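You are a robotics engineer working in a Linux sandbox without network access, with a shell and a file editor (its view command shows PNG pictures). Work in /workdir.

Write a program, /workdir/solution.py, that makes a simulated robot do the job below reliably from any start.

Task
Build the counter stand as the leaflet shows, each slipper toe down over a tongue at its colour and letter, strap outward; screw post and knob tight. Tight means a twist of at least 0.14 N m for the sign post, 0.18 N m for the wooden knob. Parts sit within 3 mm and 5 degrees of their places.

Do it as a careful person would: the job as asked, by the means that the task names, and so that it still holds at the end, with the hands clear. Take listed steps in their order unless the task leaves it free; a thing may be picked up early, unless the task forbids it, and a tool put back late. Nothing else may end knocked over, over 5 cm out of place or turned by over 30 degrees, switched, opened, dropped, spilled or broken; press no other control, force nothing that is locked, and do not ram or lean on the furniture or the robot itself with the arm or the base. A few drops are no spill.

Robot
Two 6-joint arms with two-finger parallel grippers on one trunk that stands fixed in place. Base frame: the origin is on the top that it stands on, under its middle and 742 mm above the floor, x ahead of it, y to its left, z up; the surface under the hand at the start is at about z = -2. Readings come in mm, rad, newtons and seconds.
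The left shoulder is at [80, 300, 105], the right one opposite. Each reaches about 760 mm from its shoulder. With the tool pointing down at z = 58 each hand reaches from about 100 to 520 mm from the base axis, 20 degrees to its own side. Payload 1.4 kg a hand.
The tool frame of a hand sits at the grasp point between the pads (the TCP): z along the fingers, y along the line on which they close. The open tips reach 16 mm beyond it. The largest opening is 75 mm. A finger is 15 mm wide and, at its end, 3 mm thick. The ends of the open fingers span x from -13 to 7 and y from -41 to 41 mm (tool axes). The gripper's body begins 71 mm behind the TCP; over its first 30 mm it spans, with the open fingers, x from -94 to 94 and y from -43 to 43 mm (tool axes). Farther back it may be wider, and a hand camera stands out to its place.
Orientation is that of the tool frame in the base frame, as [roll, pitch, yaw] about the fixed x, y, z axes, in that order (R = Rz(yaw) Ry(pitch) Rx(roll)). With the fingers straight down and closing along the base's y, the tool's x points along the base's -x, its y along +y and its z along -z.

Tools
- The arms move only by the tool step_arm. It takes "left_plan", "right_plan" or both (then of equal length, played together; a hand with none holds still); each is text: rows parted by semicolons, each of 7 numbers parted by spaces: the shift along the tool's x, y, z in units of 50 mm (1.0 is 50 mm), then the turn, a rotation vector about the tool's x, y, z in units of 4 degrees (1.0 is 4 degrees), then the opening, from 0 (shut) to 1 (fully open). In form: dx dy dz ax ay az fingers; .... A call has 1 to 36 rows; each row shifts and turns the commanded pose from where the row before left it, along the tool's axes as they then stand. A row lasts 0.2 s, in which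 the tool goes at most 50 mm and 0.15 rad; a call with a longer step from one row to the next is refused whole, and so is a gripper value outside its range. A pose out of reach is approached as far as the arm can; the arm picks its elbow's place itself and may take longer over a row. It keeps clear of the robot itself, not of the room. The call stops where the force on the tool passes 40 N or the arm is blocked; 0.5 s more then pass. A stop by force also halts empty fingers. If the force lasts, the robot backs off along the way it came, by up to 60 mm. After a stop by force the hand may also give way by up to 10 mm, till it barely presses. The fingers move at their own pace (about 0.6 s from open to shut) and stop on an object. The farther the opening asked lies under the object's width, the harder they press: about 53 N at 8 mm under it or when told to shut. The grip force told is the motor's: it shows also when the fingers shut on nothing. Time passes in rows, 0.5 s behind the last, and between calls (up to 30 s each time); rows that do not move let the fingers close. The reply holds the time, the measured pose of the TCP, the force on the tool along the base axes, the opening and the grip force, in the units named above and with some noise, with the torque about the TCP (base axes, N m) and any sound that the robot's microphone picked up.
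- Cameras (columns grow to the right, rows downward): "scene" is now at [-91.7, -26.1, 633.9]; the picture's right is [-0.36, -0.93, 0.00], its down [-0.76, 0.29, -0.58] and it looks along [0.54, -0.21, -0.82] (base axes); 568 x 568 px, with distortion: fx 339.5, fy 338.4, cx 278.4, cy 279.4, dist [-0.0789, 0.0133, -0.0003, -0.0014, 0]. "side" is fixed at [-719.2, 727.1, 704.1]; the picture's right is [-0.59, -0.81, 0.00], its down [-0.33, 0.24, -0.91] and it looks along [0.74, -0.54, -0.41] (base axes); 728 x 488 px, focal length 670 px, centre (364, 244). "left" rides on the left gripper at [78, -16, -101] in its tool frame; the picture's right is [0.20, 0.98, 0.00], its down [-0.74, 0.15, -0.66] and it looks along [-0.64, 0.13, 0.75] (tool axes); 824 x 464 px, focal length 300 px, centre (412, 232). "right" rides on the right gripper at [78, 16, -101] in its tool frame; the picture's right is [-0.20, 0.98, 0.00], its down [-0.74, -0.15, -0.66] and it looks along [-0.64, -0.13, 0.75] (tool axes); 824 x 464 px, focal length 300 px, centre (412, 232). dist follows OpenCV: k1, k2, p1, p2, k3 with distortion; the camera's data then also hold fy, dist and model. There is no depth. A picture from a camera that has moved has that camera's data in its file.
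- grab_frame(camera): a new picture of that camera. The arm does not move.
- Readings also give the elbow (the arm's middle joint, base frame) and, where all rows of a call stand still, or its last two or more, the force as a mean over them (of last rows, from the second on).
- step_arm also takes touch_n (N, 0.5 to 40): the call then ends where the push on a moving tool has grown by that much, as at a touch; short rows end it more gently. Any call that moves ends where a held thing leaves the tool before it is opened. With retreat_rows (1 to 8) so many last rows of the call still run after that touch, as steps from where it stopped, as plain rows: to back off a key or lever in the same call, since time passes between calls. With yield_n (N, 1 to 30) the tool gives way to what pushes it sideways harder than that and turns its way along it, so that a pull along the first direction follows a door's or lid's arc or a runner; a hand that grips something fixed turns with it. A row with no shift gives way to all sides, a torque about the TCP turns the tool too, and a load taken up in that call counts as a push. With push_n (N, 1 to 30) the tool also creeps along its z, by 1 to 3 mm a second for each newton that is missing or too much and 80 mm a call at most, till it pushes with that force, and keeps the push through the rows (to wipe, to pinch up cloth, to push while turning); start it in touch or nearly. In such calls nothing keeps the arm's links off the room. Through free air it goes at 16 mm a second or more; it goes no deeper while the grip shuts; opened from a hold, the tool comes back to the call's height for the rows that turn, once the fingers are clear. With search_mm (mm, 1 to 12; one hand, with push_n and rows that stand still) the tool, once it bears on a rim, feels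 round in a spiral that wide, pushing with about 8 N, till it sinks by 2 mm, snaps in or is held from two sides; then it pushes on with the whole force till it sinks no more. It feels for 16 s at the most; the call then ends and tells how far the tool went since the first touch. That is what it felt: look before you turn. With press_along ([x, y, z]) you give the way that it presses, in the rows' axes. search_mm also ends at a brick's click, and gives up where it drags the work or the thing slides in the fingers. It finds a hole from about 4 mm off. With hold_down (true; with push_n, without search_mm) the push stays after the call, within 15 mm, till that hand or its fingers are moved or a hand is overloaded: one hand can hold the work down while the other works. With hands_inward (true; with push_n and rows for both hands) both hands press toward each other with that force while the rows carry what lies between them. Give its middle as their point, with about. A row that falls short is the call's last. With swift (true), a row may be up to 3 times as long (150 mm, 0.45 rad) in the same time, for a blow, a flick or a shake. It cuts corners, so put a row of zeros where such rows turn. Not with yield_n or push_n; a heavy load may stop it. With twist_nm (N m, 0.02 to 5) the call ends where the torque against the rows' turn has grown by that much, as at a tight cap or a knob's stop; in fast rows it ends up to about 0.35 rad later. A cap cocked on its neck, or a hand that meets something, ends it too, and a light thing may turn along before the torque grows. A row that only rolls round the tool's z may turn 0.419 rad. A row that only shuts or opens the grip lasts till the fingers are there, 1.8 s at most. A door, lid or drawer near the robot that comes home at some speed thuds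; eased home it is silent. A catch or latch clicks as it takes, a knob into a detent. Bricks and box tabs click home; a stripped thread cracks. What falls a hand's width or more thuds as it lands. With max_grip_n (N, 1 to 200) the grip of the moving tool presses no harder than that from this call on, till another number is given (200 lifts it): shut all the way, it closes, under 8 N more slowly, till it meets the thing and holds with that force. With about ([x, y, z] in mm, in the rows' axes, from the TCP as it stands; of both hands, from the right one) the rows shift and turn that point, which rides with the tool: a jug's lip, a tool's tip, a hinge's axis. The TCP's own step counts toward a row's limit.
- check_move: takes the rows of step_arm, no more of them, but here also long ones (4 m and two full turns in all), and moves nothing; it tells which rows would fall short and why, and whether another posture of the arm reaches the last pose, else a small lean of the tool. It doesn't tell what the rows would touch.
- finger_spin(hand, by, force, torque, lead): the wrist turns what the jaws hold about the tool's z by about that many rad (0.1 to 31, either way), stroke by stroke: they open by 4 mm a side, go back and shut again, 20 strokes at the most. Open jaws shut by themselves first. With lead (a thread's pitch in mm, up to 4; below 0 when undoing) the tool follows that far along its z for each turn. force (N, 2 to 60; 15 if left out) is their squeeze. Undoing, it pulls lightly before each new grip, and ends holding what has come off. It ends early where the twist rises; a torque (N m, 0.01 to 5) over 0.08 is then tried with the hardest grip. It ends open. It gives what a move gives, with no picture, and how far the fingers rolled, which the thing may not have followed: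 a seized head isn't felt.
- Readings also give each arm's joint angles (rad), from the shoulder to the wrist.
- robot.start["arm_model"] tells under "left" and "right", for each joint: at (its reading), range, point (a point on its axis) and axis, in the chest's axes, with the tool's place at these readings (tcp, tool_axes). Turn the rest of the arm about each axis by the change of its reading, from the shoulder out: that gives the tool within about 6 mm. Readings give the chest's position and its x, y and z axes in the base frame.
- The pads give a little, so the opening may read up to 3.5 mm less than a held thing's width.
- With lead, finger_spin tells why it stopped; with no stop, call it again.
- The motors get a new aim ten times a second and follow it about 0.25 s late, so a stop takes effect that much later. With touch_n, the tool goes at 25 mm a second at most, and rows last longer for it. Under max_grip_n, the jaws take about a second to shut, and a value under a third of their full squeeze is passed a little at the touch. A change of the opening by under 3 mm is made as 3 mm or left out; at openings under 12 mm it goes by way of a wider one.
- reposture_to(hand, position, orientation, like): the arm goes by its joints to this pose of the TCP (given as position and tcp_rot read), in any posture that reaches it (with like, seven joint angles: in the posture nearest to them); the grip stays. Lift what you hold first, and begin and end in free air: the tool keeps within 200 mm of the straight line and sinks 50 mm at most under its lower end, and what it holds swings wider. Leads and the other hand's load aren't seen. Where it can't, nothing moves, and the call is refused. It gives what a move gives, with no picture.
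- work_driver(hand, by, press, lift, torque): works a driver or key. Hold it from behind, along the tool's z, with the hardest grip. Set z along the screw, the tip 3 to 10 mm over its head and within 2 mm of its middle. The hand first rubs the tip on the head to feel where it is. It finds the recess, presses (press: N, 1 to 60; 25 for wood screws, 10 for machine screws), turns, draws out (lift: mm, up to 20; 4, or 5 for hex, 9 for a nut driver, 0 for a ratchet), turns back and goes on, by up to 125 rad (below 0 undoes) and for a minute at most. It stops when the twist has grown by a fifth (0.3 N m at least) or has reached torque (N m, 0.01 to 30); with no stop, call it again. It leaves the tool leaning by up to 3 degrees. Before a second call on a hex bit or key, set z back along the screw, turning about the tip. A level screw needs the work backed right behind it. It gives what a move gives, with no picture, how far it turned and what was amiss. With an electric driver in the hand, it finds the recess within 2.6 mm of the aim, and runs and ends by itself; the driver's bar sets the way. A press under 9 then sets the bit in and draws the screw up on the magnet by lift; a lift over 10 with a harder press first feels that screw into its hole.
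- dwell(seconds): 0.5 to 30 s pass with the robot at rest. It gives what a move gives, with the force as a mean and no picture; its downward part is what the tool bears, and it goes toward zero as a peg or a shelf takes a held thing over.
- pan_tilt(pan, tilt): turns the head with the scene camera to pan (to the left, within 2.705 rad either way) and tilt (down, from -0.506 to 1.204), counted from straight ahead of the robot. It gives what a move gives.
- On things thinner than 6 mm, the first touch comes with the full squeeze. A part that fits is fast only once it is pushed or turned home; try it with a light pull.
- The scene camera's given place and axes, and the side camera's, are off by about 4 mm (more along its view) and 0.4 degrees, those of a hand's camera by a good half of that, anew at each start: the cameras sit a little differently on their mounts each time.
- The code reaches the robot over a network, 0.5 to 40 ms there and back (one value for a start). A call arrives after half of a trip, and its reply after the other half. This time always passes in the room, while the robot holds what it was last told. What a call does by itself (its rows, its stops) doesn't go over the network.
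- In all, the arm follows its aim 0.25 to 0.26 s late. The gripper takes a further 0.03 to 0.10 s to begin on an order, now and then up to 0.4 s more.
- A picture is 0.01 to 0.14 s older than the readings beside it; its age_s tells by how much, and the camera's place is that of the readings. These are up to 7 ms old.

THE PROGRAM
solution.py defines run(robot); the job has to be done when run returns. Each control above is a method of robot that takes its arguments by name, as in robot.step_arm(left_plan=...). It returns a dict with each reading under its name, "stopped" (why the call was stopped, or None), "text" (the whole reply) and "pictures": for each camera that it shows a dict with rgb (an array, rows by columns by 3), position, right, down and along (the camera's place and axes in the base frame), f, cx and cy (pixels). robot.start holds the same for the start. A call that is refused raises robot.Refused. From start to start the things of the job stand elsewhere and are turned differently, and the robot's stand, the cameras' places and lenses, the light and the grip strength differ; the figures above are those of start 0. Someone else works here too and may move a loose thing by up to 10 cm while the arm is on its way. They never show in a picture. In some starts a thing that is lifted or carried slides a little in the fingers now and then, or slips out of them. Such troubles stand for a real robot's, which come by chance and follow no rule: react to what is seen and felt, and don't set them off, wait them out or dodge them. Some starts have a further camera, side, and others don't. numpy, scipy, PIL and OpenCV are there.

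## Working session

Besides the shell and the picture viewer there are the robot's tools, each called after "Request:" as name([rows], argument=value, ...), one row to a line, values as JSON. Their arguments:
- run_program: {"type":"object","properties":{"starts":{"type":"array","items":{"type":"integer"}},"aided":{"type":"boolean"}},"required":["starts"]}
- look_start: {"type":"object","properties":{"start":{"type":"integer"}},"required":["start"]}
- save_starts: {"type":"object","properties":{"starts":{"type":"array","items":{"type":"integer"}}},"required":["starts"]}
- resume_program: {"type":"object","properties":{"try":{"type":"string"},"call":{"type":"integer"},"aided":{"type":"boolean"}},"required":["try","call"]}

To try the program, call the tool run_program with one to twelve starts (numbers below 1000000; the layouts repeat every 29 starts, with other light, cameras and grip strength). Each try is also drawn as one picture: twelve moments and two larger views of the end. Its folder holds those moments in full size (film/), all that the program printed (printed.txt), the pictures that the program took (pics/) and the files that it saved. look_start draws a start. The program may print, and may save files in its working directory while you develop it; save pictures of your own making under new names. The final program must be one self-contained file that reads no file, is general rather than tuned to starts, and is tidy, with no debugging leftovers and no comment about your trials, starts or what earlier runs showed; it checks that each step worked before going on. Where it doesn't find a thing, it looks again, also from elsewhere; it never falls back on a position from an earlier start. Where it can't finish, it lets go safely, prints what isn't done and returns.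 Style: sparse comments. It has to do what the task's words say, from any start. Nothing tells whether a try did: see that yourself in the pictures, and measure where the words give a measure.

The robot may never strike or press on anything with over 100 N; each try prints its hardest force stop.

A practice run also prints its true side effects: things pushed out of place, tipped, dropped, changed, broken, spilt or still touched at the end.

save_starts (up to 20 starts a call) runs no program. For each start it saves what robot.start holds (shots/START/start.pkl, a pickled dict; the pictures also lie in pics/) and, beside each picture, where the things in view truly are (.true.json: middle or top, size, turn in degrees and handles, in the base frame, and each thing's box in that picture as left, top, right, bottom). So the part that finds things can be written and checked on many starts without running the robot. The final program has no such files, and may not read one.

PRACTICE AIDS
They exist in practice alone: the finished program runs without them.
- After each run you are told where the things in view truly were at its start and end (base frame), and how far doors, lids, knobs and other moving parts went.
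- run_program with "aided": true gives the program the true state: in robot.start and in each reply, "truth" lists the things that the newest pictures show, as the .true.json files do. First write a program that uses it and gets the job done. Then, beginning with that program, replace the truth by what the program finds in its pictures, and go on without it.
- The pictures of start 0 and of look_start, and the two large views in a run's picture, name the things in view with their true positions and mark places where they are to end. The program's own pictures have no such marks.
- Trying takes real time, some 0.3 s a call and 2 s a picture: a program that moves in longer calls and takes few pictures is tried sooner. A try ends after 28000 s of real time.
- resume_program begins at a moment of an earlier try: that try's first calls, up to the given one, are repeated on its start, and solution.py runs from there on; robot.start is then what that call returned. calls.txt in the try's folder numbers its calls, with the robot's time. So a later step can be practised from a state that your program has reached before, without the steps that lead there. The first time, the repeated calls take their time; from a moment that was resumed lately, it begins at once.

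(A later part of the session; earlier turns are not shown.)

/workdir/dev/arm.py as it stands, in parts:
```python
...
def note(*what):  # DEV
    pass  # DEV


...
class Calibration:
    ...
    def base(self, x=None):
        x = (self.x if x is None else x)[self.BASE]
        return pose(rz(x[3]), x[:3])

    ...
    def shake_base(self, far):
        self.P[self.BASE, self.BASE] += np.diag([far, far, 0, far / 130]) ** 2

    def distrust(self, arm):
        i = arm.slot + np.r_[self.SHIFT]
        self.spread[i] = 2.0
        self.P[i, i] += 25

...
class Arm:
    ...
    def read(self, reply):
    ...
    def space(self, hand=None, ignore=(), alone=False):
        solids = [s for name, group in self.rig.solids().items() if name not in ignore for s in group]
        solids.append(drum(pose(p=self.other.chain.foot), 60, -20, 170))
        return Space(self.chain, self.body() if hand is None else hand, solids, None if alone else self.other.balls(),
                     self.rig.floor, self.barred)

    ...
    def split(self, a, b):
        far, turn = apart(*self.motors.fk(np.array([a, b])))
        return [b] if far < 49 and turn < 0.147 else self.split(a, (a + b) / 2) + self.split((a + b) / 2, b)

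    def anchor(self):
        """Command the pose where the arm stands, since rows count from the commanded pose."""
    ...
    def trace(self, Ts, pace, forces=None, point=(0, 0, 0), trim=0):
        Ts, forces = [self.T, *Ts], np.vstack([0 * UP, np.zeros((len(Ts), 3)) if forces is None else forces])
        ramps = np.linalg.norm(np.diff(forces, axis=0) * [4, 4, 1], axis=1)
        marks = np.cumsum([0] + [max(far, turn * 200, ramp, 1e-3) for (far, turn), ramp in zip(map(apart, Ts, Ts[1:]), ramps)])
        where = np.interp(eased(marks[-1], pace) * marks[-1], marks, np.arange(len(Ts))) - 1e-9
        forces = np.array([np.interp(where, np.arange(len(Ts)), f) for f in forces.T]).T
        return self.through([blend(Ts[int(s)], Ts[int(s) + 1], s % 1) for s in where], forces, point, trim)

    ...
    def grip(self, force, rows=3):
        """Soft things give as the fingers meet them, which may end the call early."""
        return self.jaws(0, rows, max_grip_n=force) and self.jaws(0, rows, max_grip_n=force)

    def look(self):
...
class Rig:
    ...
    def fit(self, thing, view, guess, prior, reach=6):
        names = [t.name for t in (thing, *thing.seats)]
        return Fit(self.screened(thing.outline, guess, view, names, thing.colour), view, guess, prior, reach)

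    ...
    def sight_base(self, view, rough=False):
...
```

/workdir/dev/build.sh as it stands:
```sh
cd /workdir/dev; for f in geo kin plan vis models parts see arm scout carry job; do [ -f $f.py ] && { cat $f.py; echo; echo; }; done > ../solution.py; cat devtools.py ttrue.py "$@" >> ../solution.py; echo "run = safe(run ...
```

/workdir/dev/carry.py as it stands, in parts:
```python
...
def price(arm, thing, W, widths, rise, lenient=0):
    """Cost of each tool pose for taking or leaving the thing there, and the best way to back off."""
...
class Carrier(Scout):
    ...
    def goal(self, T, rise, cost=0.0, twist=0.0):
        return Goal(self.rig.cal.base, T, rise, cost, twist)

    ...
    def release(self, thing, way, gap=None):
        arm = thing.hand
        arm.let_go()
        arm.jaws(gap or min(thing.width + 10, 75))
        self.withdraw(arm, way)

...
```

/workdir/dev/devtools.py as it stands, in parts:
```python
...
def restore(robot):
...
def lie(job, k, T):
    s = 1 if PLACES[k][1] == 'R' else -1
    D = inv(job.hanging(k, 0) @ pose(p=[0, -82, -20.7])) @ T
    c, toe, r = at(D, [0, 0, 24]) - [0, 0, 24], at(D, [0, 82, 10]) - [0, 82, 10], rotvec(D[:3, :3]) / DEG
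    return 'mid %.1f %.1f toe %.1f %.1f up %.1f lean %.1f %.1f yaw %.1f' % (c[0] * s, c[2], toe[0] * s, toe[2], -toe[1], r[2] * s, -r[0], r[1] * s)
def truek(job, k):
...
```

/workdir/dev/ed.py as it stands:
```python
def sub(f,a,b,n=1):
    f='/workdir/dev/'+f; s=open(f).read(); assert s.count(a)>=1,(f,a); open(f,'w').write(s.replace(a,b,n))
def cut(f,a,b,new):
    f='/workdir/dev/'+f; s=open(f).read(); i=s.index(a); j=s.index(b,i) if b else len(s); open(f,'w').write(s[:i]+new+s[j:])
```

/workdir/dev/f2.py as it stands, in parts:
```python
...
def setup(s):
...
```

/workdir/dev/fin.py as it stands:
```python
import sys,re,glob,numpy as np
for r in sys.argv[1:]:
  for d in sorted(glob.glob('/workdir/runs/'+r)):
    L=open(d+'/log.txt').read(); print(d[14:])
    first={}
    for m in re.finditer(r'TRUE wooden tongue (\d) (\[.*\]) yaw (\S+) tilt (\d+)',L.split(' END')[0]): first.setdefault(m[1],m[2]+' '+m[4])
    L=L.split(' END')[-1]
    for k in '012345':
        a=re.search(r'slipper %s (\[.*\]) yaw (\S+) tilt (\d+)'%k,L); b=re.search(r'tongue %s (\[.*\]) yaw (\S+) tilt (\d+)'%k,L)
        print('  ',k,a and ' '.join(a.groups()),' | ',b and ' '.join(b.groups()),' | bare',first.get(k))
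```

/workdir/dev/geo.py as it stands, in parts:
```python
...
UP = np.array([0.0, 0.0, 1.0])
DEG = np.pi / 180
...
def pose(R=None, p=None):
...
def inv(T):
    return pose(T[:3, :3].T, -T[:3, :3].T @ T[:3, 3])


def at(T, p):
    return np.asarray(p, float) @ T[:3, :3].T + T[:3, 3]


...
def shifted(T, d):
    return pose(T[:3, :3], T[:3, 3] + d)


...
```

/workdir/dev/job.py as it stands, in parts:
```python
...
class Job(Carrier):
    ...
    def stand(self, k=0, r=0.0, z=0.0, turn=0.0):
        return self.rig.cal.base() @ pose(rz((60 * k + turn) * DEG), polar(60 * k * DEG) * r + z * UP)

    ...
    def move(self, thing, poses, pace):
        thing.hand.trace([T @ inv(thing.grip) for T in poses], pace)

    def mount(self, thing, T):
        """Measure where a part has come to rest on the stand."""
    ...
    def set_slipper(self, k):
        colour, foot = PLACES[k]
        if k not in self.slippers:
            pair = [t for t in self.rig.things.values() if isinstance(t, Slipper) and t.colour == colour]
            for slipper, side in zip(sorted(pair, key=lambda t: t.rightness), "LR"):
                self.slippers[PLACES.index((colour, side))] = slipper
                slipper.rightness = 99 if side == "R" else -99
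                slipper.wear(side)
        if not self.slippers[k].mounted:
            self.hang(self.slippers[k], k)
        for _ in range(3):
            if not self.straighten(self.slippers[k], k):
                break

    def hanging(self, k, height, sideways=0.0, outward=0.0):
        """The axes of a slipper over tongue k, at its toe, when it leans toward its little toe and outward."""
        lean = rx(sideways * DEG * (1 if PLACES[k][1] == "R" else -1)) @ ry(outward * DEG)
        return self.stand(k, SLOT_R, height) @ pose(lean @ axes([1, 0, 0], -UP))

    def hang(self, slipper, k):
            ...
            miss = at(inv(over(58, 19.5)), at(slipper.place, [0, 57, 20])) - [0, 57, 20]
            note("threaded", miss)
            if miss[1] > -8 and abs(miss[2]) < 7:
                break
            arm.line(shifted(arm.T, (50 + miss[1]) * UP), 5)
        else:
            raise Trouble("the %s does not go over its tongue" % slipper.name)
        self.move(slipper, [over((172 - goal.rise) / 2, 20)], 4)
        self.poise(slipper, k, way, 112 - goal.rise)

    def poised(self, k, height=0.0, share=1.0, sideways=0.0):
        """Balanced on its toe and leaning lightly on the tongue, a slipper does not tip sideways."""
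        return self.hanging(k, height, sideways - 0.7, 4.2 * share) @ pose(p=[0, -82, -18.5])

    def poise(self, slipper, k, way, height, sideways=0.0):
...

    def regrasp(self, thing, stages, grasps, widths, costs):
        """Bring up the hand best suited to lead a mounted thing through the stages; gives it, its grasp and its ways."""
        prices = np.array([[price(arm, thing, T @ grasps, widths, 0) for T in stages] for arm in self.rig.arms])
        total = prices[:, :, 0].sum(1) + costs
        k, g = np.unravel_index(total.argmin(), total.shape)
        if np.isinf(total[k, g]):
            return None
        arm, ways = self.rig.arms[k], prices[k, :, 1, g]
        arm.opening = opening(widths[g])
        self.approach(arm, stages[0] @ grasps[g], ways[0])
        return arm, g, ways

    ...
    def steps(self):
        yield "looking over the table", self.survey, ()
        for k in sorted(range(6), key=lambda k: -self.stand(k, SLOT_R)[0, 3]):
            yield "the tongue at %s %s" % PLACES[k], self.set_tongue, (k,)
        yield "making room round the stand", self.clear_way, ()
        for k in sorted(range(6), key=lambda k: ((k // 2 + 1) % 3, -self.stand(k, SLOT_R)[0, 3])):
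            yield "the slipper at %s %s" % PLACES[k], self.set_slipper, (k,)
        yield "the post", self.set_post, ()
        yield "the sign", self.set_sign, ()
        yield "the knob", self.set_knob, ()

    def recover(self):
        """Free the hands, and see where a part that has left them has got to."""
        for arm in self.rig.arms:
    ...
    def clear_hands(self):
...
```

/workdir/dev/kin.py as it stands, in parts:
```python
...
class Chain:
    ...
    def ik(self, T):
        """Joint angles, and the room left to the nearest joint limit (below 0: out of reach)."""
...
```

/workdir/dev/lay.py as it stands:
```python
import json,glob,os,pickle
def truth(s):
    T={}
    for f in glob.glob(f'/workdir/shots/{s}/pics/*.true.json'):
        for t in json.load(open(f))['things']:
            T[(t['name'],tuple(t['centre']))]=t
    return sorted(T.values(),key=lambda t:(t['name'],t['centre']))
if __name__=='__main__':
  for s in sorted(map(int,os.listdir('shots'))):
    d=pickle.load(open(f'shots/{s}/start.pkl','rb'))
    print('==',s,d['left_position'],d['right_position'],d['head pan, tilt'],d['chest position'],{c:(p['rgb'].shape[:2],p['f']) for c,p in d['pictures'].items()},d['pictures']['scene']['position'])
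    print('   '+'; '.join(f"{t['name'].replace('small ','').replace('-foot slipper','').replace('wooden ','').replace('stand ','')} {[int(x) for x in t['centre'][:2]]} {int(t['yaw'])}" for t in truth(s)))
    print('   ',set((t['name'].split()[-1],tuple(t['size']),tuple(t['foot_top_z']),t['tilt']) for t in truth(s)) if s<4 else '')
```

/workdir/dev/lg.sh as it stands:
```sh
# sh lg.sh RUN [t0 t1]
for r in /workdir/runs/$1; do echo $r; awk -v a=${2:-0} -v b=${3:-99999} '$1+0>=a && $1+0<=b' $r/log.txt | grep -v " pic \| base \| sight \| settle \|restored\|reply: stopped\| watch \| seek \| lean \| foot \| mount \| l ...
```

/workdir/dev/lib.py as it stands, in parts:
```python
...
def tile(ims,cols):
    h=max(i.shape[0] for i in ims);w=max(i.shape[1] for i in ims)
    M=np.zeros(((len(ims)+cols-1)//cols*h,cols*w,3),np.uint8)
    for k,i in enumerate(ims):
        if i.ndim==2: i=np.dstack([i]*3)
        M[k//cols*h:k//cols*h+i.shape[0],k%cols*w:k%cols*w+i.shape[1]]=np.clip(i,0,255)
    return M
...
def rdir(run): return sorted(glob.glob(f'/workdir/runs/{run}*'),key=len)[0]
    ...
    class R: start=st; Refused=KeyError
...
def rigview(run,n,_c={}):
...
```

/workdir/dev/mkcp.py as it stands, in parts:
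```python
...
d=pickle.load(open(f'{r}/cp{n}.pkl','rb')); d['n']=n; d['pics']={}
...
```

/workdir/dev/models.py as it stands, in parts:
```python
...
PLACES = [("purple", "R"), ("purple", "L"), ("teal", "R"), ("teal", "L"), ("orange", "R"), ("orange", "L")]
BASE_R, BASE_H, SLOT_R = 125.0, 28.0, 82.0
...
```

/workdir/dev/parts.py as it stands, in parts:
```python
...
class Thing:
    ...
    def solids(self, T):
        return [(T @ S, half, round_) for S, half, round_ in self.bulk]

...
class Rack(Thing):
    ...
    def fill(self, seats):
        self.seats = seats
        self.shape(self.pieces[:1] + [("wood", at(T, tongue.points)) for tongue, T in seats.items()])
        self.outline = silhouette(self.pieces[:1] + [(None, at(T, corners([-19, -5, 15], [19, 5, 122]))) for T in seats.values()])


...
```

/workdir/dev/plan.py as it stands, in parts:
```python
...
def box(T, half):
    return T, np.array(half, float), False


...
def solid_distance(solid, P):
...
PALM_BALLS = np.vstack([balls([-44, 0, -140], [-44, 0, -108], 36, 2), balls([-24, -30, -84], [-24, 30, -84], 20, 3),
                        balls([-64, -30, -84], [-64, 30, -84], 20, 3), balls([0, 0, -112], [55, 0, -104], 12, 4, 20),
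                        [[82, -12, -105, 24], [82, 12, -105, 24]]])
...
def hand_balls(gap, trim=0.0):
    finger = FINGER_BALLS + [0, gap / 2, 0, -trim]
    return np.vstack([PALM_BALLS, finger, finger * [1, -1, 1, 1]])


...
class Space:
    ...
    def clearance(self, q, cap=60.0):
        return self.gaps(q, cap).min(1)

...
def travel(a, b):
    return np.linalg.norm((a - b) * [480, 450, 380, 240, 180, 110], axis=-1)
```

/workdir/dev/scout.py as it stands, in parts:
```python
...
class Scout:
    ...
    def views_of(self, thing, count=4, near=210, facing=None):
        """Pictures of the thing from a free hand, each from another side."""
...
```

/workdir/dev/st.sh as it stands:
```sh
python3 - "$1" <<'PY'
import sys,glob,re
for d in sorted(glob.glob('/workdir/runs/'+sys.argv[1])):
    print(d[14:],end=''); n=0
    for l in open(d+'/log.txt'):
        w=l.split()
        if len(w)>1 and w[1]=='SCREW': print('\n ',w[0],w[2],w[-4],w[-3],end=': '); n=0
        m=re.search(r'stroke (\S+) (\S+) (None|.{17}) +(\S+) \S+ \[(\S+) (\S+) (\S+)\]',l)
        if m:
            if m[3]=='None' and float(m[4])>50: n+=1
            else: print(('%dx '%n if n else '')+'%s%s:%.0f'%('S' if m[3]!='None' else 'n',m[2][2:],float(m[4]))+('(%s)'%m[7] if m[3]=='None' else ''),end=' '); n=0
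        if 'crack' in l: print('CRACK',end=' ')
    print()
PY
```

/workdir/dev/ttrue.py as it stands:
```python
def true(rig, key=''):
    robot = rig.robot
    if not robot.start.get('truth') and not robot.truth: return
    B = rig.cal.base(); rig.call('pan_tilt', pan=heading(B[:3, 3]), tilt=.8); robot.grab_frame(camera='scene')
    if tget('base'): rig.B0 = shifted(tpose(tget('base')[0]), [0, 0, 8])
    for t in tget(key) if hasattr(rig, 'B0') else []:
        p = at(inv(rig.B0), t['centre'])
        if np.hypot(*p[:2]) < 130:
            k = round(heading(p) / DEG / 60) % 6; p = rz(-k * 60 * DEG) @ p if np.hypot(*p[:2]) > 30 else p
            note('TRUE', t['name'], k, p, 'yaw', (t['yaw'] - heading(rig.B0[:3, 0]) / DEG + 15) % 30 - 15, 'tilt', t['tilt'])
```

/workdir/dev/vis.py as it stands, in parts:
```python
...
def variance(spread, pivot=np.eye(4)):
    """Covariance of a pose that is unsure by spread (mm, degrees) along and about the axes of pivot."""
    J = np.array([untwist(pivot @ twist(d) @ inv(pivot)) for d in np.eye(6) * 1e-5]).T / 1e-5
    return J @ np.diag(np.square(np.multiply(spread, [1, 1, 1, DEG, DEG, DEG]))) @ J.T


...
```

```bash
cd /workdir/dev; grep -n "^class Slipper" -A62 parts.py | cut -d- -f2- | cut -c1-190; grep -n "^class Sign" -A14 parts.py | cut -d- -f2-; grep -n "^def fan" -A8 parts.py | cut -d- -f2-
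cat > f7.py <<'EOF'
from f2 import *
tot = []
for s in [*range(12), 41, *range(13, 29)]:
    rig, job, nt, val = setup(s); th = rig.things; th['rack'].fill({}); out = []
    for k in range(6):
        th['tongue %d' % (k + 1)].T = job.stand(k, SLOT_R, -22, 90); job.slippers[k].T = job.poised(k); job.slippers[k].mounted = True
    th['post'].T, th['sign'].T, th['knob'].T = job.stand(), job.stand(z=190), job.stand(z=240)
    for k in range(6):
        o = job.slippers[k]; heel = (o.grasps[:, 1, 3] < -10) & (o.costs < 1); G, W = o.grasps[heel], o.widths[heel]
        stages = [job.poised(k, -2, 1.3, 9), job.poised(k, 4), job.poised(k, -2)]
        c = np.array([[price(arm, o, T @ G, W, 0)[0] for T in stages] for arm in rig.arms]).sum(1).min(0)
        out.append(('W' if np.isfinite(c[W > 30]).any() else 't' if np.isfinite(c).any() else '-'))
    print(s, rig.cal.base()[:2, 3].round(), ''.join(out), end=' | '); tot += out
print({c: tot.count(c) for c in 'Wt-'})
EOF
time python3 f7.py
```

```text
95:class Slipper(Thing):
    """Origin under the middle of the sole, y toward the toe; the figures are those of a right foot."""

    soft, squeeze, give, weight = True, 6.5, 22, 0.25
    pad = [0, -50, 9]
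    rests = [np.eye(4), pose(ry(np.pi) @ rx(-19 * DEG), 44 * UP), pose(ry(np.pi) @ rx(22 * DEG), 48 * UP),
             pose(ry(90 * DEG), 31 * UP), pose(ry(-90 * DEG), 31 * UP)]
    play = [2, 2, 2, 4, 3, 4], pose(p=[0, 65, 15])
    vagueness = variance([0.3, 0.3, 0.3, 0.3, 0.5, 0.3])
    SOLE = [[-10.2, -81.6], [10.9, -81.3], [22.9, -73.2], [28.2, -58.4], [28.7, -32.1], [30.5, -12.2], [32.9, 8.1],
            [33.6, 27.6], [31.8, 51.1], [24.4, 67.6], [12.6, 78.5], [-3.9, 82.4], [-20, 77.6], [-30.1, 64.2],
            [-32.6, 46.7], [-33.1, 23.7], [-31.2, 4.3], [-28.2, -14.7], [-27.2, -36.6], [-27.2, -60.7], [-21.8, -73.6]]
    FLANK = [[4.9, 0.1, 0.2], [1.7, 3.3, 3.6], [0.9, 8.7, 8.1], [1.3, 15.9, 14.4], [2.4, 18.5, 16.6]]
    ARCHES = [[[-28.8, -5.1, 17.1], [-29, 4.6, 23.8], [-26.5, 4.4, 36.7], [-15.9, 6.8, 46.6], [0.2, 7.1, 48.5],
               [15.5, 7.6, 45.8], [26.9, 5.1, 35.5], [30.3, 2.2, 24.8], [30, -6, 16.8]],
              [[-30.7, 14.2, 15], [-30.3, 14.5, 24.1], [-26.6, 13, 34.7], [0, 12, 40], [25.4, 13.1, 34.1],
               [31.1, 14.3, 24.4], [30.8, 14, 15]],
              [[-31.5, 40, 14.1], [-30.3, 40.2, 21.4], [-25.9, 40.5, 29.4], [-15.1, 40, 33.1], [22.2, 40.2, 28.2],
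               [29.8, 40.9, 21.7], [31.1, 40.1, 14.4]],
              [[-27.2, 61.6, 14.9], [-28, 60, 20.2], [-21.4, 59.4, 26.2], [-12.4, 58.8, 28.3], [-2, 57.3, 29.4],
               [7.7, 56.1, 28.9], [18.2, 54.9, 26.4], [26.7, 54.8, 20.5], [25.6, 56.4, 15.5]]]

    def __init__(self, name, colour):
        grasps = []
        for y, width, cost in ((-58, 54, 0), (-36, 55.5, 0.1), (-16, 57, 0.3), (22, 64, 0.8), (42, 64, 1)):
            grasps += fan([0.4, y, 10], [1, 0, 0], -UP, range(0, 360, 10), width, cost)
        grasps = [(above(G, width), width, cost) for G, width, cost in grasps]
        section = np.vstack([P[np.abs(P[:, 1] - 8) < 10] for _, P in self.model(colour, "R")]) - [0, 8, 19]
        for closing in (ry(a * DEG)[:, 0] for a in range(20, 180, 20)):
            reach = section @ closing
            middle = [0, 8, 19] + closing * (reach.min() + reach.max()) / 2
            grasps += fan(middle, closing, [0, 1, 0], [*range(-150, -20, 20), *range(30, 160, 20)], round(np.ptp(reach)), MAKESHIFT + 3)
        for a in range(-100, 101, 10):
            grasps += fan([0, -54, 9.2] - 16 * polar((90 + a) * DEG), UP, [0, 1, 0], [a], 18.4, 0.3)
        bulk = [box(pose(p=[0, -27, 9]), [28, 27, 9]), drum(pose(p=[0, -54, 0]), 27.5, 0, 18.5),
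                drum(pose(p=[-1, 51, 0]), 30, 0, 17), box(pose(p=[0, 26, 12]), [32, 28, 12]),
                box(pose(rx(-21 * DEG), [0, 29, 28]), [25, 27, 11])]
        cloud = np.vstack([balls([x, -63, 9], [x, 62, 9], 17, 7) for x in (-13, 13)] + [[[0, 18, 22, 32], [0, 40, 14, 26]]])
        super().__init__(name, colour, self.model(colour, None), bulk, cloud, grasps)
        self.foot, self.rightness, self.strain = None, 0.0, np.eye(4)

    def wear(self, foot):
        self.foot = foot
        self.shape([(colour, at(self.strain, P)) for colour, P in self.model(self.colour, foot)])

    def squash(self, G, share):
        """The foam narrows as a whole along the line on which the fingers close."""
        self.strain = G @ np.diag([1, share, 1, 1]) @ inv(G)
        self.wear(self.foot)

    @classmethod
    def model(cls, colour, foot):
        edge = smooth(cls.SOLE, True)
        t = np.roll(edge, -1, 0) - np.roll(edge, 1, 0)
        inward = t[:, ::-1] * [-1, 1] / np.linalg.norm(t, axis=1, keepdims=True)
        sole = np.vstack([np.column_stack([edge + inward * d, np.interp(edge[:, 1], [-80, 80], z)]) for d, *z in cls.FLANK])
        y = np.tile(edge[:, 1], len(cls.FLANK))
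        strap = np.vstack([smooth(a, False) for a in cls.ARCHES])
        pieces = [P - [0.2, 0, 0] for P in (sole[y < -4], sole[y > -16], strap)]
        if not foot:
            pieces = [P + np.outer(np.interp(P[:, 1], [35, 60, 82], [0, 1.6, 4]), [1, 0, 0]) for P in pieces]
        return [(colour, P * [-1 if foot == "L" else 1, 1, 1]) for P in pieces]

176:class Sign(Thing):
    weight = 0.5
    play = [0.5, 0.5, 3, 0.5, 0.5, 4], np.eye(4)
    rests = [np.eye(4), pose(rx(90 * DEG), 10 * UP), pose(ry(90 * DEG), 60 * UP)]

    def __init__(self):
        grasps = []
        for x in (-40, 0, 40):
            grasps += fan([x, 0, 34], [0, 1, 0], -UP, range(-180, 180, 10), 20, abs(x) / 80)
            grasps += fan([x, 0, 25], UP, [0, 1, 0], range(0, 360, 15), 50, 1)
            for up in (np.array([0, s, 0.0]) for s in (1, -1)):
                grasps += [(above(G, 50, -10, up), 50, 1.5) for G, _, _ in fan([x, 0, 25], UP, -up, range(-70, 71, 10), 50)]
            for skew in (-40, -20, 20, 40):
                grasps += fan([x, 0, 42], polar((90 + skew) * DEG), -UP, range(-70, 71, 20), 20 + abs(skew), MAKESHIFT + abs(skew) / 10)
        cloud = np.vstack([balls([-49, 0, z], [49, 0, z], 17, 6) for z in (12, 38)])
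6:def fan(point, closing, first, angles, width, cost=0.0):
    """Grasps at one point, the hand swung round the line on which it closes, with its camera on either side."""
    closing = np.array(closing, float)
    return [(pose(axes(rot(closing * a * DEG) @ first, closing * s), point), width, cost) for a in angles for s in (1, -1)]


def above(G, width, level=0.0, up=UP, most=18):
    """The grasp drawn back till fingers that come from above keep clear of the level."""
    fingers = hand_balls(min(width + 10, 75))[len(PALM_BALLS):]
0 [ 394. -194.] ---WWW | 1 [402. 194.] -tWWWt | 2 [ 406. -135.] ---WWW | 3 [ 366. -195.] WWW-t- | 4 [ 360. -126.] W--WWW | 5 [519. 129.] -tWWWt | 6 [376. 105.] W--WWW | 7 [ 538. -187.] ---WWW | 8 [355. 122.] W--WWW | 9 [400. 150.] -tWWWt | 10 [ 551. -207.] -tWWWt | 11 [ 362. -169.] ---WWW | 41 [422. 163.] W---WW | 13 [370. 180.] W---WW | 14 [ 369. -143.] -tWWWt | 15 [522. 144.] WW--tW | 16 [ 390. -157.] W--WWW | 17 [360. 161.] W--WWW | 18 [375. 205.] W---WW | 19 [408. 137.] W--WWW | 20 [ 279. -208.] -tWWWt | 21 [418. 173.] -tWWWt | 22 [303. 133.] W--WWW | 23 [368. 265.] -WWW-- | 24 [393. 236.] W---WW | 25 [374. 160.] W--WWW | 26 [ 344. -181.] W--WWW | 27 [287. 230.] -t--WW | 28 [366. 133.] -WWW-- | {'W': 95, 't': 17, '-': 62}
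real	0m53.411s
user	0m50.950s
sys	0m2.434s
```

```bash
cd /workdir/dev && sed -n 88,135p scout.py; grep -n "def measure" -A16 scout.py | cut -d- -f2-; grep -n "def evidence" -A12 scout.py | cut -d- -f2-; grep -n "^def agreement" -A22 see.py | cut -d- -f2-; grep "CHECKPOINT" ../runs/039_start80/log.txt | tail -2; tail -4 ../runs/039_start80/calls.txt; grep "pic " ../runs/039_start80/log.txt | tail -2
```

```text
            thing.rightness += fits["R"].sharp - fits["L"].sharp
            thing.wear("R" if thing.rightness > 0 else "L")
            thing.T = rig.fit(thing, view, thing.T, variance([3, 3, 0.5, 0.1, 0.1, 3])).T
            note("foot", thing.name, fits["R"].sharp, fits["L"].sharp, thing.T[:3, 3], view.T[:3, 3] - thing.T[:3, 3])
        for tongue, seat in thing.seats.items():
            upright = thing.T @ pose(p=[0, 40 * np.floor(seat[1, 3] / 40) + 20, 5])
            fits = [rig.fit(tongue, view, upright @ pose(rx(lean * DEG), [0, 0.15 * lean, 0]), variance([0.5, 1.2, 0.3, 0.7, 0.2, 0.3]), 4)
                    for lean in (-3, 0, 3)]
            tongue.T = max(fits, key=lambda fit: fit.met).T
            note("lean", tongue.name, *(fit.share for fit in fits), untwist(inv(upright) @ tongue.T) * [1, 1, 1, 57, 57, 57])
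        if thing.seats:
            thing.fill({tongue: inv(thing.T) @ tongue.T for tongue in thing.seats})
        if isinstance(thing, Sign) and thing.fallen:
            eye = at(inv(thing.T), view.T[:3, 3])
            P = np.mgrid[-38:39:2, 0:1, 28:40:2].reshape(3, -1).T + [0, 10 * np.sign(eye[1]), 0]
            poses = [thing.T, thing.T @ pose(ry(np.pi), 50 * UP)]
            pink = [sample(view.hsv[..., 1], view.project(at(T, P))[None]).mean() for T in poses]
            thing.T, thing.rough = poses[np.argmin(pink)], abs(unit(eye)[1]) < 0.35 or np.ptp(pink) < 0.02
            note("sign text", *pink)

    def views_of(self, thing, count=4, near=210, facing=None):
        """Pictures of the thing from a free hand, each from another side."""
        rig, used, steep = self.rig, [], 0.92 if isinstance(thing, Slipper) and not thing.mounted else 0.7
        points, middle = at(thing.T, corners(thing.points.min(0), thing.points.max(0))), at(thing.T, thing.middle)
        inner, names = at(thing.T, thing.points[::len(thing.points) // 24 + 1]), [t.name for t in (thing, *thing.seats)]
        for _ in range(count):
            options = []
            for arm in (arm for arm in rig.arms if not arm.held):
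                q, C = (a[:400] for a in arm.viewpoints(points, near, 400, 22, 85, count=20000))
                clear = arm.space(alone=not arm.other.held).clearance(q, 32) > 31 if len(q) else []
                q, eyes = q[clear], C[clear, :3, 3]
                far = np.linalg.norm(middle - eyes, axis=1)
                rays = (middle - eyes) / far[:, None]
                cost = far / 150 + np.abs(rays[:, 2] + steep) * 3 + travel(q, arm.q) / 1500
                cost += [4 * (1 - rig.visible(eye, inner, arm.other.balls(), names, thing.colour).mean()) for eye in eyes]
                cost += sum(3 * np.maximum(rays @ ray, 0) ** 4 for ray in used) + (0 if facing is None else 4 * np.abs(rays @ facing))
                options.append((cost.min(initial=99), arm, q, cost))
            for _, arm, q, cost in sorted(options, key=lambda o: o[0]):
                if len(q):
                    self.give_way(arm, q[cost.argmin()], 45)
                if arm.take_best(q, cost, 30):
                    view = arm.look()
                    rig.sight_base(view)
                    view.T = arm.camera()
                    used.append(unit(middle - view.T[:3, 3]))
                    yield view
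                    break

163:    def measure(self, thing, spread, pivot=np.eye(4), views=(), count=1):
        """Settle the pose of a thing at rest by pictures from several sides."""
        self.rig.loosen(thing, spread, pivot)
        seen = sum(self.rig.sight(thing, view).ok for view in views)
        for view in self.views_of(thing, count + 2, 170):
            seen += self.rig.sight(thing, view).ok
            if seen >= count + len(views):
                break
        return seen > 0

    def overview(self):
        """Pictures of the whole table, with the free arms swung out of the way."""
        arms = [arm for arm in self.rig.arms if not arm.held]
        for arm in arms:
            arm.park()
            arm.follow([arm.q, np.array([-2.4 * arm.chain.side, 0.45, 0.75, 1.45, 0, 0])])
        views = [self.scene(pan) for pan in (0.8, 0, -0.8)]
22:    def evidence(self, view, thing):
        """For each pixel, how much it speaks for or against the thing; other things and the robot tell nothing."""
        rig, known = self.rig, view.hidden.astype(np.uint8)
        others = [t for t in rig.things.values() if t.T is not None and not t.lost and t is not thing]
        hulls = [at(t.place, P) for t in others if t not in thing.seats for _, P in t.pieces[:3]]
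        hulls += [at(rig.cal.base(), patch(k, 94, 118, 24, 5)[0]) for k in range(6) if thing.colour in (PLACES[k][0], "wood")]
        for C in (at(inv(view.T), P) for P in hulls):
            view.hide(C, 2, known)
        C, radii = at(inv(view.T), view.balls[0]), view.balls[1]
        for uv, c, r in zip(view.pixels(C), C, radii):
            if c[2] > 60 and np.abs(uv).max() < 2000:
                cv2.circle(known, uv.astype(int).tolist(), int(view.f[0] * r / c[2]), 1, -1)
        spots = view.on_level(np.mgrid[0:view.w:8, 0:view.h:8].T, rig.floor + 20)
70:def agreement(view, thing, T, evidence, slide=0):
    """How well the silhouette covers the evidence when it may slide by so many pixels, and the pose where it does."""
    weights, lo = stencil(view, thing, T)
    size = np.array(weights.shape[::-1]) + 2 * slide
    window = cv2.warpAffine(evidence, np.column_stack([np.eye(2), slide - lo]), tuple(size.tolist()), flags=cv2.INTER_NEAREST)
    _, peak, _, where = cv2.minMaxLoc(cv2.matchTemplate(window, weights, cv2.TM_CCORR))
    middle = at(T, thing.middle)
    return peak, shifted(T, view.on_level(view.project(middle) + where - slide, middle[2])[0] - middle)


def guesses(view, thing, evidence, rests, level):
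    """Poses at which the thing would explain a patch of its colour, best first."""
    count, _, stats, middles = cv2.connectedComponentsWithStats(cv2.medianBlur((evidence > 0.2).astype(np.uint8), 3))
    found = []
    for k in 1 + np.argsort(-stats[1:, 4])[:8]:
        p = view.on_level(middles[k], level(np.zeros(3)) + 20)[0]
        for rest in rests:
            z = level(p) + at(rest, thing.middle)[2]
            spot = view.on_level(middles[k], z)[0]
            for turn in np.arange(0, 1 if thing.swings and abs(rest[2, 2]) > 0.99 else 360, 12) * DEG:
                T = pose(rz(turn) @ rest[:3, :3], spot) @ pose(p=-thing.middle)
                weights = stencil(view, thing, T)[0]
                if stats[k, 4] < 0.1 * (weights > 0).sum():
1620.1 CHECKPOINT 886 the knob cpu 100
1626.9 CHECKPOINT 890 
1041 2009.7 s check_move
1042 2015.2 s step_arm
1043 2016.2 s pan_tilt
1044 2016.3 s grab_frame
2007.7   pic 1037 left the knob
2007.7   pic 1038 right the knob
```

```bash
cd /workdir/dev && cat > q.py <<'EOF'
from lib import *
import re
for s in (58, 62, 71, 77, 80):
    run = '039_start%d' % s; L = open(rdir(run) + '/log.txt').read()
    ns = [int(m[1]) for m in re.finditer(r'pic (\d+) (left|right)', L)][-2:]
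    true = {int(m[1]): float(m[2]) for m in re.finditer(r'slipper (\d) \[\S+ (\S+)', L.split(' END')[-1])}
    for k in range(6):
        out = []
        for n in ns:
            rig, job, v = rigview(run, n); o = job.slippers[k]; rig.cal.base = lambda x=None: v.d['base']
            fits = [rig.fit(o, v, job.poised(k, -1.5, 1.5, lean), variance(*o.play), 8) for lean in (-8, 0, 9)]
            f = max(fits, key=lambda f: f.met)
            out.append('%3d %.2f y %5.1f' % (f.met, f.share, at(inv(job.stand(k)), at(f.T, [0, 0, 24]))[1]))
        print(s, k, '%5.1f' % true[k], ' | '.join(out))
EOF
python3 q.py
```

```text
58 0   1.9   0 0.00 y  12.2 |   0 0.00 y  12.2
58 1  -3.9   0 0.00 y -12.2 |   0 0.00 y -12.2
58 2 -11.3   0 0.00 y  12.2 |   0 0.00 y  12.2
58 3  12.9   0 0.00 y -12.2 |   0 0.00 y -12.2
58 4   1.8   0 0.00 y  12.2 |   0 0.00 y  12.2
58 5  -1.3   0 0.00 y -12.2 |   0 0.00 y -12.2
62 0   2.3   0 0.00 y  12.2 |   0 0.00 y  12.2
62 1  -0.9  11 0.98 y  -1.0 |   0 0.00 y -12.2
62 2  -9.5   0 0.00 y  12.2 |   0 0.00 y  12.2
62 3   2.3   0 0.00 y -12.2 |   0 0.00 y -12.2
62 4   3.6   0 0.00 y  12.2 |   0 0.00 y  12.2
62 5  12.4   0 0.00 y -12.2 |   0 0.00 y -12.2
71 0  -3.6   0 0.00 y  12.2 |   0 0.00 y  12.2
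71 1   3.2   0 0.00 y -12.2 |   0 0.00 y -12.2
71 2 -12.5   0 0.00 y  12.2 |   0 0.00 y  12.2
71 3  -0.5   0 0.00 y -12.2 |   0 0.00 y -12.2
71 4  -9.0   0 0.00 y  12.2 |   0 0.00 y  12.2
71 5  -3.5   0 0.00 y -12.2 |   0 0.00 y -12.2
77 0 -11.5   0 0.00 y  12.2 |  32 0.85 y -15.8
77 1  12.1   0 0.00 y -12.2 |  96 0.79 y   5.5
77 2   5.3   8 0.99 y   4.8 |  77 0.97 y   4.4
77 3 -10.6   0 0.00 y -12.2 |  47 0.94 y -12.6
77 4 -12.1   0 0.00 y  12.2 |   0 0.00 y  12.2
77 5   7.5   0 0.00 y -12.2 |   0 0.00 y -12.2
80 0  -8.1   0 0.00 y  12.2 |   0 0.00 y  12.2
80 1 -10.3   0 0.00 y -12.2 |   0 0.00 y -12.2
80 2 -12.7   0 0.00 y  12.2 |   0 0.00 y  12.2
80 3  11.0   0 0.00 y -12.2 |   0 0.00 y -12.2
80 4  -7.5   0 0.00 y  12.2 |   0 0.00 y  12.2
80 5  13.0   0 0.00 y -12.2 |   0 0.00 y -12.2
```

```bash
cd /workdir/dev && cp job.py job_regrasp.bak && cat > e.py <<'EOF'
from ed import *
sub('job.py', '''        for _ in range(3):
            if not self.straighten(self.slippers[k], k):
                break
''', '''        if abs(self.askew(k)) > 5:
            self.straighten(k)
''')
cut('job.py', '''        self.poise(slipper, k, way, 112''', '''    def regrasp(''', '''        ends = np.array([self.poised(k, 112 - goal.rise, outward) for outward in (4.2, 3, 1.7, 0)])
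        costs = price(arm, slipper, ends @ inv(slipper.grip), np.full(len(ends), slipper.width), 0, 2)[0]
        end = ends[np.argmax(np.r_[np.isfinite(costs[:-1]), True])]
        self.move(slipper, [shifted(end, 4 * UP), end], 3)
        self.release(slipper, way)
        self.mount(slipper, self.poised(k))
        note("REST", k, lie(self, k, slipper.T), " true", truek(self, k))

    def poised(self, k, height=-1.0, outward=5.5, sideways=-0.7):
        """Balanced on its toe and leaning lightly on the tongue, a slipper does not tip sideways."""
        return self.hanging(k, height, sideways, outward) @ pose(p=[0, -82, -18.5])

    def askew(self, k):
        return at(inv(self.poised(k)) @ self.slippers[k].T, [0, 0, 15])[0]

    def straighten(self, k):
        """A slipper that has tipped sideways tilts its tongue in the slot."""
        slipper = self.slippers[k]
        for attempt in range(5):
            for view in self.views_of(slipper, 3, 170):
                fits = [self.rig.fit(slipper, view, self.poised(k, -2, 6.5, lean), variance(*slipper.play), 8) for lean in (-8, 0, 9)]
                fit = max(fits, key=lambda fit: fit.met)
                note("lean?", k, fit.met, fit.share, lie(self, k, fit.T), " true", truek(self, k))
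                if fit.met > 60 and fit.share > 0.8:
                    slipper.T = fit.T
                    break
            else:
                self.mount(slipper, slipper.T)
            if abs(self.askew(k)) < 4 or attempt == 4 or not self.nudge(slipper, self.poised(k, -2, 7)):
                return

    def nudge(self, slipper, goal):
        """Push the heel over to the goal with the tips of the shut fingers."""
        rig, n, best = self.rig, 3000, (np.inf,)
        now, end = at(slipper.T, slipper.heel), at(goal, slipper.heel)
        side = goal[:3, 0] * np.sign((now - end) @ goal[:3, 0])
        W = np.tile(np.eye(4), (4, n, 1, 1))
        W[..., :3, :3] = R = Rot.from_euler("ZYZ", rig.rng.uniform([0, 85, 0], [360, 180, 360], (n, 3)) * DEG).as_matrix()
        fingers, advances = hand_balls(0, 1.5)[len(PALM_BALLS):], np.arange(36, 20, -1)
        tool = end + 13 * UP - R @ [-2, 0, 11]
        P = (fingers[:, :3] @ np.swapaxes(R, 1, 2) + tool[:, None])[:, None] + np.outer(advances, side)[:, None]
        touching = np.min([solid_distance(s, P) - fingers[:, 3] for s in slipper.solids(goal)[:2]], 0).min(2) < 0
        first = touching.argmax(1)
        for S, shift in zip(W, (now - end + 5 * side + 28 * UP, now - end + 5 * side, 0, 9 * side + 28 * UP)):
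            S[:, :3, 3] = tool + np.outer(advances[first], side) + shift
        for arm in rig.arms:
            q, room = arm.chain.ik(W)
            i = np.flatnonzero((room.min(0) > 0.03) & (first > 0))
            if len(i):
                clear = arm.space(hand_balls(0, 14), alone=True).clearance(q[:, i].reshape(-1, 6), 25).reshape(4, -1)
                clear[2] = arm.space(hand_balls(0, 14), [slipper.name], True).clearance(q[2, i], 25)
                cost = np.where(clear.min(0) > 8, (10 / np.maximum(clear - 5, 1)).sum(0) + 0.2 / (room.min(0)[i] + 0.03) + R[i, 2, 2], np.inf)
                best = min(best, (cost.min(), i[cost.argmin()], arm), key=lambda option: option[0])
        if np.isinf(best[0]):
            return False
        _, k, arm = best
        note("NUDGE", arm.name, best[0], W[0, k, :3, 2], now - end, advances[first[k]])
        arm.grip(20)
        self.travel(arm, arm.chain.ik(W[0, k])[0])
        rig.sight_base(arm.look())
        arm.trace(W[:3, k], 4)
        arm.trace([shifted(W[2, k], 7 * side), W[3, k]], 6)
        slipper.T = goal
        return True

''')
sub('job.py', '''        yield "the knob", self.set_knob, ()
''', '''        yield "the knob", self.set_knob, ()
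        for k in range(6):
            yield "straightening the slipper at %s %s" % PLACES[k], self.check_slipper, (k,)
''')
sub('job.py', '''    def hanging(self''', '''    def check_slipper(self, k):
        if not self.slippers[k].mounted:
            self.hang(self.slippers[k], k)
        self.straighten(k)

    def hanging(self''')
sub('parts.py', "    pad = [0, -50, 9]\n", "    pad, heel = [0, -50, 9], [0, -54, 9]\n")
EOF
python3 e.py; cat > f7.py <<'EOF'
from f2 import *
class Found(Exception): pass
def stop(*a, **k): raise Found()
tot = []
for s in [*range(12), 41, *range(13, 29)]:
    rig, job, nt, val = setup(s); th = rig.things; th['rack'].fill({}); out = []
    for a in rig.arms: a.grip = stop
    for k in range(6):
        th['tongue %d' % (k + 1)].T = job.stand(k, SLOT_R, -22, 90); job.slippers[k].T = job.poised(k, -2, 7); job.slippers[k].mounted = True
    th['post'].T, th['sign'].T, th['knob'].T = job.stand(), job.stand(z=190), job.stand(z=240)
    for k in range(6):
        o = job.slippers[k]
        for lean in (9, -8):
            o.T = job.poised(k, -3, 5, lean)
            try: job.nudge(o, job.poised(k, -2, 7)); out.append('-')
            except Found: out.append('y')
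        o.T = job.poised(k, -2, 7); out.append(' ')
    if '-' in out: print(s, rig.cal.base()[:2, 3].round(), ''.join(out))
    tot += out
print({c: tot.count(c) for c in 'y-'})
EOF
time python3 f7.py; cat mkcp.py
```

```text
0 [ 394. -194.] yy yy -y yy yy yy 
2 [ 406. -135.] yy -y yy yy yy yy 
5 [519. 129.] yy y- yy yy yy yy 
6 [376. 105.] yy -y yy yy yy yy 
7 [ 538. -187.] yy -y -y yy yy yy 
10 [ 551. -207.] -- y- yy yy yy -y 
41 [422. 163.] yy -y -y yy yy yy 
13 [370. 180.] yy -y yy yy yy yy 
15 [522. 144.] yy yy y- yy -y yy 
16 [ 390. -157.] yy -y yy yy yy yy 
18 [375. 205.] yy -y yy yy yy yy 
19 [408. 137.] yy yy -y yy yy yy 
24 [393. 236.] yy -y yy yy yy yy 
{'y': 329, '-': 19}
# python3 mkcp.py RUN N  -> cp.py
import sys,pickle,glob,zlib,base64,cv2
r=min(glob.glob(f'/workdir/runs/{sys.argv[1]}*'),key=len); n=int(sys.argv[2])
d=pickle.load(open(f'{r}/cp{n}.pkl','rb')); d['n']=n; d['pics']={}
for f in sorted(glob.glob(r+'/views/*.pkl')):
    v=pickle.load(open(f,'rb'))
    if v['cam'] not in d['pics']: d['pics'][v['cam']]=dict(v['pic'],rgb=cv2.imdecode(v['pic']['rgb'],1).shape)
    if {'left','right'}<=set(d['pics']): break
open('/workdir/dev/cp.py','w').write('_CP = %r\n'%base64.b64encode(zlib.compress(pickle.dumps(d))))
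real	2m48.903s
user	2m36.367s
sys	0m13.126s
```

```bash
cd /workdir/dev && cat > t21.py <<'EOF'
def run(robot):
    rig = restore(robot); job = Job(rig); th = rig.things
    job.tongues, job.slippers = ({k: th[n] for k, n in d.items()} for d in rig.jobstate)
    rig.fixed = Rig(robot, {k: dict(p, rgb=(464, 824, 3)) for k, p in _PICS.items()}).fixed if 0 else dict(rig.fixed, feet=[box(pose(p=[65, y, 0]), [33, 100, 55]) for y in (-300, 300)])
    for a in rig.arms: a.last = a.reading.copy(); a.opening = a.gap; a.anchor(); rig.cal.distrust(a)
    rig.cal.shake_base(4); th['knob'].T, th['knob'].mounted = job.stand(z=240), True
    for k in range(6): rig.tag = str(k); print(job.attempt(job.check_slipper, (k,)))
    job.clear_hands(); rig.robot.dwell(seconds=30); note('END'); true(rig)
EOF
python3 mkcp.py 039_start80 890; sh build.sh cp.py t21.py
```

```text
(no output)
```

Request:
resume_program(try="039_start80", call=1042, aided=true)

```text
start 80: the program ran to its end; ended at 2324 s after 138 calls; force stops 0; side effects: none; picture: runs/042_start80/film.png
truly, at the start (base frame, mm): stand base middle [303.0, 133.0, 15.0], turned -82.0 degrees; small orange right-foot slipper middle [349.0, -294.0, 19.0], turned 3.0 degrees; small orange left-foot slipper middle [384.0, 479.0, 19.0], turned -169.0 degrees; small purple right-foot slipper middle [114.0, 534.0, 19.0], turned -118.0 degrees; small purple left-foot slipper middle [573.0, -242.0, 19.0], turned 60.0 degrees; small teal right-foot slipper middle [166.0, -164.0, 19.0], turned -23.0 degrees; small teal left-foot slipper middle [263.0, 482.0, 19.0], turned -178.0 degrees; wooden tongue middle [162.0, 318.0, 61.0], turned -84.0 degrees; wooden tongue middle [196.0, 322.0, 61.0],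 turned -84.0 degrees; wooden tongue middle [236.0, 327.0, 61.0], turned -84.0 degrees; wooden tongue middle [281.0, 332.0, 61.0], turned -84.0 degrees; wooden tongue middle [321.0, 336.0, 61.0], turned -84.0 degrees; wooden tongue middle [355.0, 340.0, 61.0], turned -84.0 degrees; stand sign middle [518.0, 148.0, 20.0], turned 24.0 degrees; sign post middle [547.0, 1.0, 134.0], turned -117.0 degrees; wooden knob middle [344.0, -145.0, 9.0], turned -27.0 degrees
truly, at the end (base frame, mm): stand base middle [303.0, 132.0, 15.0], turned -82.0 degrees; small orange right-foot slipper middle [226.0, 175.0, 101.0], turned 76.0 degrees; small orange left-foot slipper middle [228.0, 75.0, 101.0], turned 127.0 degrees; small purple right-foot slipper middle [309.0, 38.0, 100.0], turned -169.0 degrees; small purple left-foot slipper middle [389.0, 93.0, 101.0], turned -111.0 degrees; small teal right-foot slipper middle [383.0, 183.0, 99.0], turned -46.0 degrees; small teal left-foot slipper middle [286.0, 225.0, 101.0], turned 3.0 degrees; wooden tongue middle [314.0, 48.0, 62.0], turned -172.0 degrees; wooden tongue middle [235.0, 82.0, 63.0], turned -52.0 degrees; wooden tongue middle [228.0, 165.0, 62.0], turned 68.0 degrees; wooden tongue middle [382.0, 101.0, 62.0], turned -112.0 degrees; wooden tongue middle [371.0, 183.0, 62.0], turned -52.0 degrees; wooden tongue middle [291.0, 216.0, 62.0], turned -172.0 degrees; stand sign middle [303.0, 133.0, 238.0], turned -82.0 degrees; sign post middle [303.0, 132.0, 148.0], turned -48.0 degrees; wooden knob middle [303.0, 132.0, 277.0], turned -34.0 degrees
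None
None
None
None
None
None
```

```bash
cd /workdir/dev && sh lg.sh 042_start80 | grep -v TRUE; python3 fin.py '042*'
```

```text
/workdir/runs/042_start80
2023.3 NUDGE right 1.82 [0.25 0.55 -0.79] [-18.8 -1.0 -0.2] 31
2046.6 NUDGE right 1.82 [0.37 0.44 -0.82] [-17.2 -0.4 0.1] 32
2066.2 NUDGE right 1.86 [0.31 0.60 -0.74] [-9.6 -16.3 -2.7] 29
2086.8 NUDGE left 2.42 [0.15 -0.64 -0.75] [14.6 -24.3 -2.5] 35
2110.0 NUDGE left 2.52 [0.18 -0.61 -0.77] [10.6 -21.5 -2.5] 35
2128.4 NUDGE left 2.16 [0.23 -0.57 -0.79] [6.9 -15.9 -1.9] 35
2144.8 NUDGE left 2.46 [0.12 -0.67 -0.74] [7.7 -17.4 -1.9] 35
2171.4 NUDGE left 2.17 [0.46 -0.36 -0.81] [-26.8 -5.9 -2.8] 31
2191.3 NUDGE left 2.14 [0.54 -0.29 -0.79] [-21.6 -5.6 -1.5] 29
2213.7 NUDGE left 2.16 [0.47 -0.46 -0.76] [-25.5 -6.1 -4.1] 30
2233.0 NUDGE left 2.08 [0.55 -0.32 -0.78] [-14.1 -3.5 0.0] 29
2259.5 NUDGE right 1.83 [0.22 0.56 -0.80] [17.5 -16.2 -1.5] 30
2292.3 END
042_start80
   0 [93.9 -7.1 77.0] 3.00 97  |  [84.7 -0.8 39.0] 0.00 3  | bare None
   1 [94.3 -3.9 78.0] 1.00 98  |  [84.9 0.9 39.0] 0.00 3  | bare None
   2 [94.4 -9.1 76.0] 6.00 96  |  [85.0 -1.7 39.0] 0.00 4  | bare None
   3 [94.5 3.9 78.0] -5.00 96  |  [84.9 0.2 39.0] 0.00 3  | bare None
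   4 [87.5 -11.0 78.0] 8.00 91  |  [81.9 -2.5 39.0] 0.00 2  | bare None
   5 [94.2 -1.3 78.0] -1.00 98  |  [84.4 -2.5 40.0] 0.00 5  | bare None
```

```bash
cd /workdir/dev && grep "lean?\|NUDGE" ../runs/042_start80/log.txt | cut -c8-140; grep " pic " ../runs/042_start80/log.txt | awk '{printf "%s:%s ", $3,$5}'
```

```text
lean? 0 147.29 0.93 mid 9.1 10.2 toe -2.0 -0.9 up 0.5 lean 8.2 7.8 yaw -1.1  true 8.1 8.5 t98 | 0.8 2.7 t3
NUDGE right 1.82 [0.25 0.55 -0.79] [-18.8 -1.0 -0.2] 31
lean? 0 120.94 0.85 mid 7.6 10.0 toe -2.2 -0.9 up 0.5 lean 7.6 7.5 yaw -2.9  true 7.1 8.6 t97 | -0.2 2.9 t3
NUDGE right 1.82 [0.37 0.44 -0.82] [-17.2 -0.4 0.1] 32
lean? 0 144.07 0.86 mid -0.7 10.9 toe -2.3 -0.3 up 1.3 lean 2.0 7.9 yaw -3.6  true -1.9 8.9 t98 | -2.3 2.1 t4
lean? 1 124.55 0.84 mid -10.6 9.1 toe 3.8 -1.8 up -1.3 lean -10.3 7.8 yaw -0.0  true -10.3 9.4 t98 | -1.4 2.7 t4
NUDGE right 1.86 [0.31 0.60 -0.74] [-9.6 -16.3 -2.7] 29
lean? 1 142.88 0.88 mid 1.4 9.0 toe 3.2 -1.9 up -0.6 lean -1.5 7.7 yaw 0.8  true 1.4 9.0 t98 | 3.1 3.0 t4
lean? 2 142.78 0.93 mid 12.6 9.1 toe -4.1 -1.0 up 0.1 lean 13.4 6.6 yaw -6.4  true 12.7 8.9 t96 | 3.1 3.2 t5
NUDGE left 2.42 [0.15 -0.64 -0.75] [14.6 -24.3 -2.5] 35
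lean? 2 152.71 0.90 mid 8.9 7.2 toe -6.3 -3.5 up -0.3 lean 12.3 7.0 yaw -6.2  true 9.1 9.1 t96 | 1.7 3.0 t4
NUDGE left 2.52 [0.18 -0.61 -0.77] [10.6 -21.5 -2.5] 35
lean? 2 134.18 0.89 mid 6.1 7.8 toe -3.9 -2.7 up -1.3 lean 8.4 7.1 yaw -5.6  true 6.3 8.8 t97 | 0.3 2.8 t3
NUDGE left 2.16 [0.23 -0.57 -0.79] [6.9 -15.9 -1.9] 35
lean? 2 129.70 0.85 mid 7.6 7.1 toe -3.3 -3.9 up -1.1 lean 8.8 7.5 yaw -4.5  true 6.3 8.8 t97 | 0.3 2.8 t3
NUDGE left 2.46 [0.12 -0.67 -0.74] [7.7 -17.4 -1.9] 35
lean? 2 135.54 0.79 mid 7.1 8.5 toe -3.8 -2.7 up -0.9 lean 9.0 7.6 yaw -5.0  true 6.3 8.8 t97 | 0.3 2.8 t3
lean? 2 106.35 0.92 mid 7.0 8.5 toe -4.6 -2.2 up -0.2 lean 9.7 7.2 yaw -6.0  true 6.3 8.8 t97 | 0.3 2.8 t3
lean? 3 122.36 0.90 mid 11.9 10.1 toe -6.5 1.4 up -0.2 lean 13.8 5.9 yaw -3.1  true 11.0 9.1 t95 | 3.2 3.3 t5
NUDGE left 2.17 [0.46 -0.36 -0.81] [-26.8 -5.9 -2.8] 31
lean? 3 149.91 0.97 mid 8.6 9.4 toe -5.6 -0.0 up -0.1 lean 11.3 6.2 yaw -5.1  true 9.0 8.9 t96 | 1.2 3.0 t3
NUDGE left 2.14 [0.54 -0.29 -0.79] [-21.6 -5.6 -1.5] 29
lean? 3 143.37 0.82 mid 10.8 9.0 toe -6.0 -0.8 up -1.7 lean 13.2 6.4 yaw -5.3  true 9.0 8.9 t96 | 1.2 3.0 t3
NUDGE left 2.16 [0.47 -0.46 -0.76] [-25.5 -6.1 -4.1] 30
lean? 3 134.96 0.85 mid 4.3 10.0 toe -5.1 -0.1 up 0.3 lean 7.8 6.9 yaw -4.7  true 3.9 9.2 t96 | 0.2 2.9 t3
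NUDGE left 2.08 [0.55 -0.32 -0.78] [-14.1 -3.5 0.0] 29
lean? 3 132.39 0.86 mid 4.5 9.4 toe -4.8 -0.6 up -0.1 lean 7.5 6.8 yaw -4.1  true 3.9 9.2 t96 | 0.2 2.9 t3
lean? 4 89.34 0.93 mid 10.6 2.2 toe -5.4 -0.9 up -0.4 lean 12.7 1.4 yaw -7.5  true 11.0 2.2 t91 | 2.5 -0.1 t2
lean? 5 138.91 0.89 mid 11.5 6.8 toe -2.3 -4.4 up -0.0 lean 10.3 7.8 yaw -2.2  true 11.5 8.7 t98 | 2.5 2.5 t4
NUDGE right 1.83 [0.22 0.56 -0.80] [17.5 -16.2 -1.5] 30
lean? 5 101.32 0.88 mid -1.3 8.4 toe -1.7 -2.5 up -1.4 lean 0.6 7.7 yaw -1.7  true -1.3 8.9 t98 | -2.5 2.4 t5
895:0 899:0 904:0 908:0 913:0 916:1 920:1 925:1 928:2 932:2 937:2 941:2 946:2 950:2 955:2 959:2 964:2 967:2 970:3 974:3 979:3 983:3 988:3 992:3 997:3 1001:3 1006:3 1009:4 1012:5 1018:5 1023:5 
```

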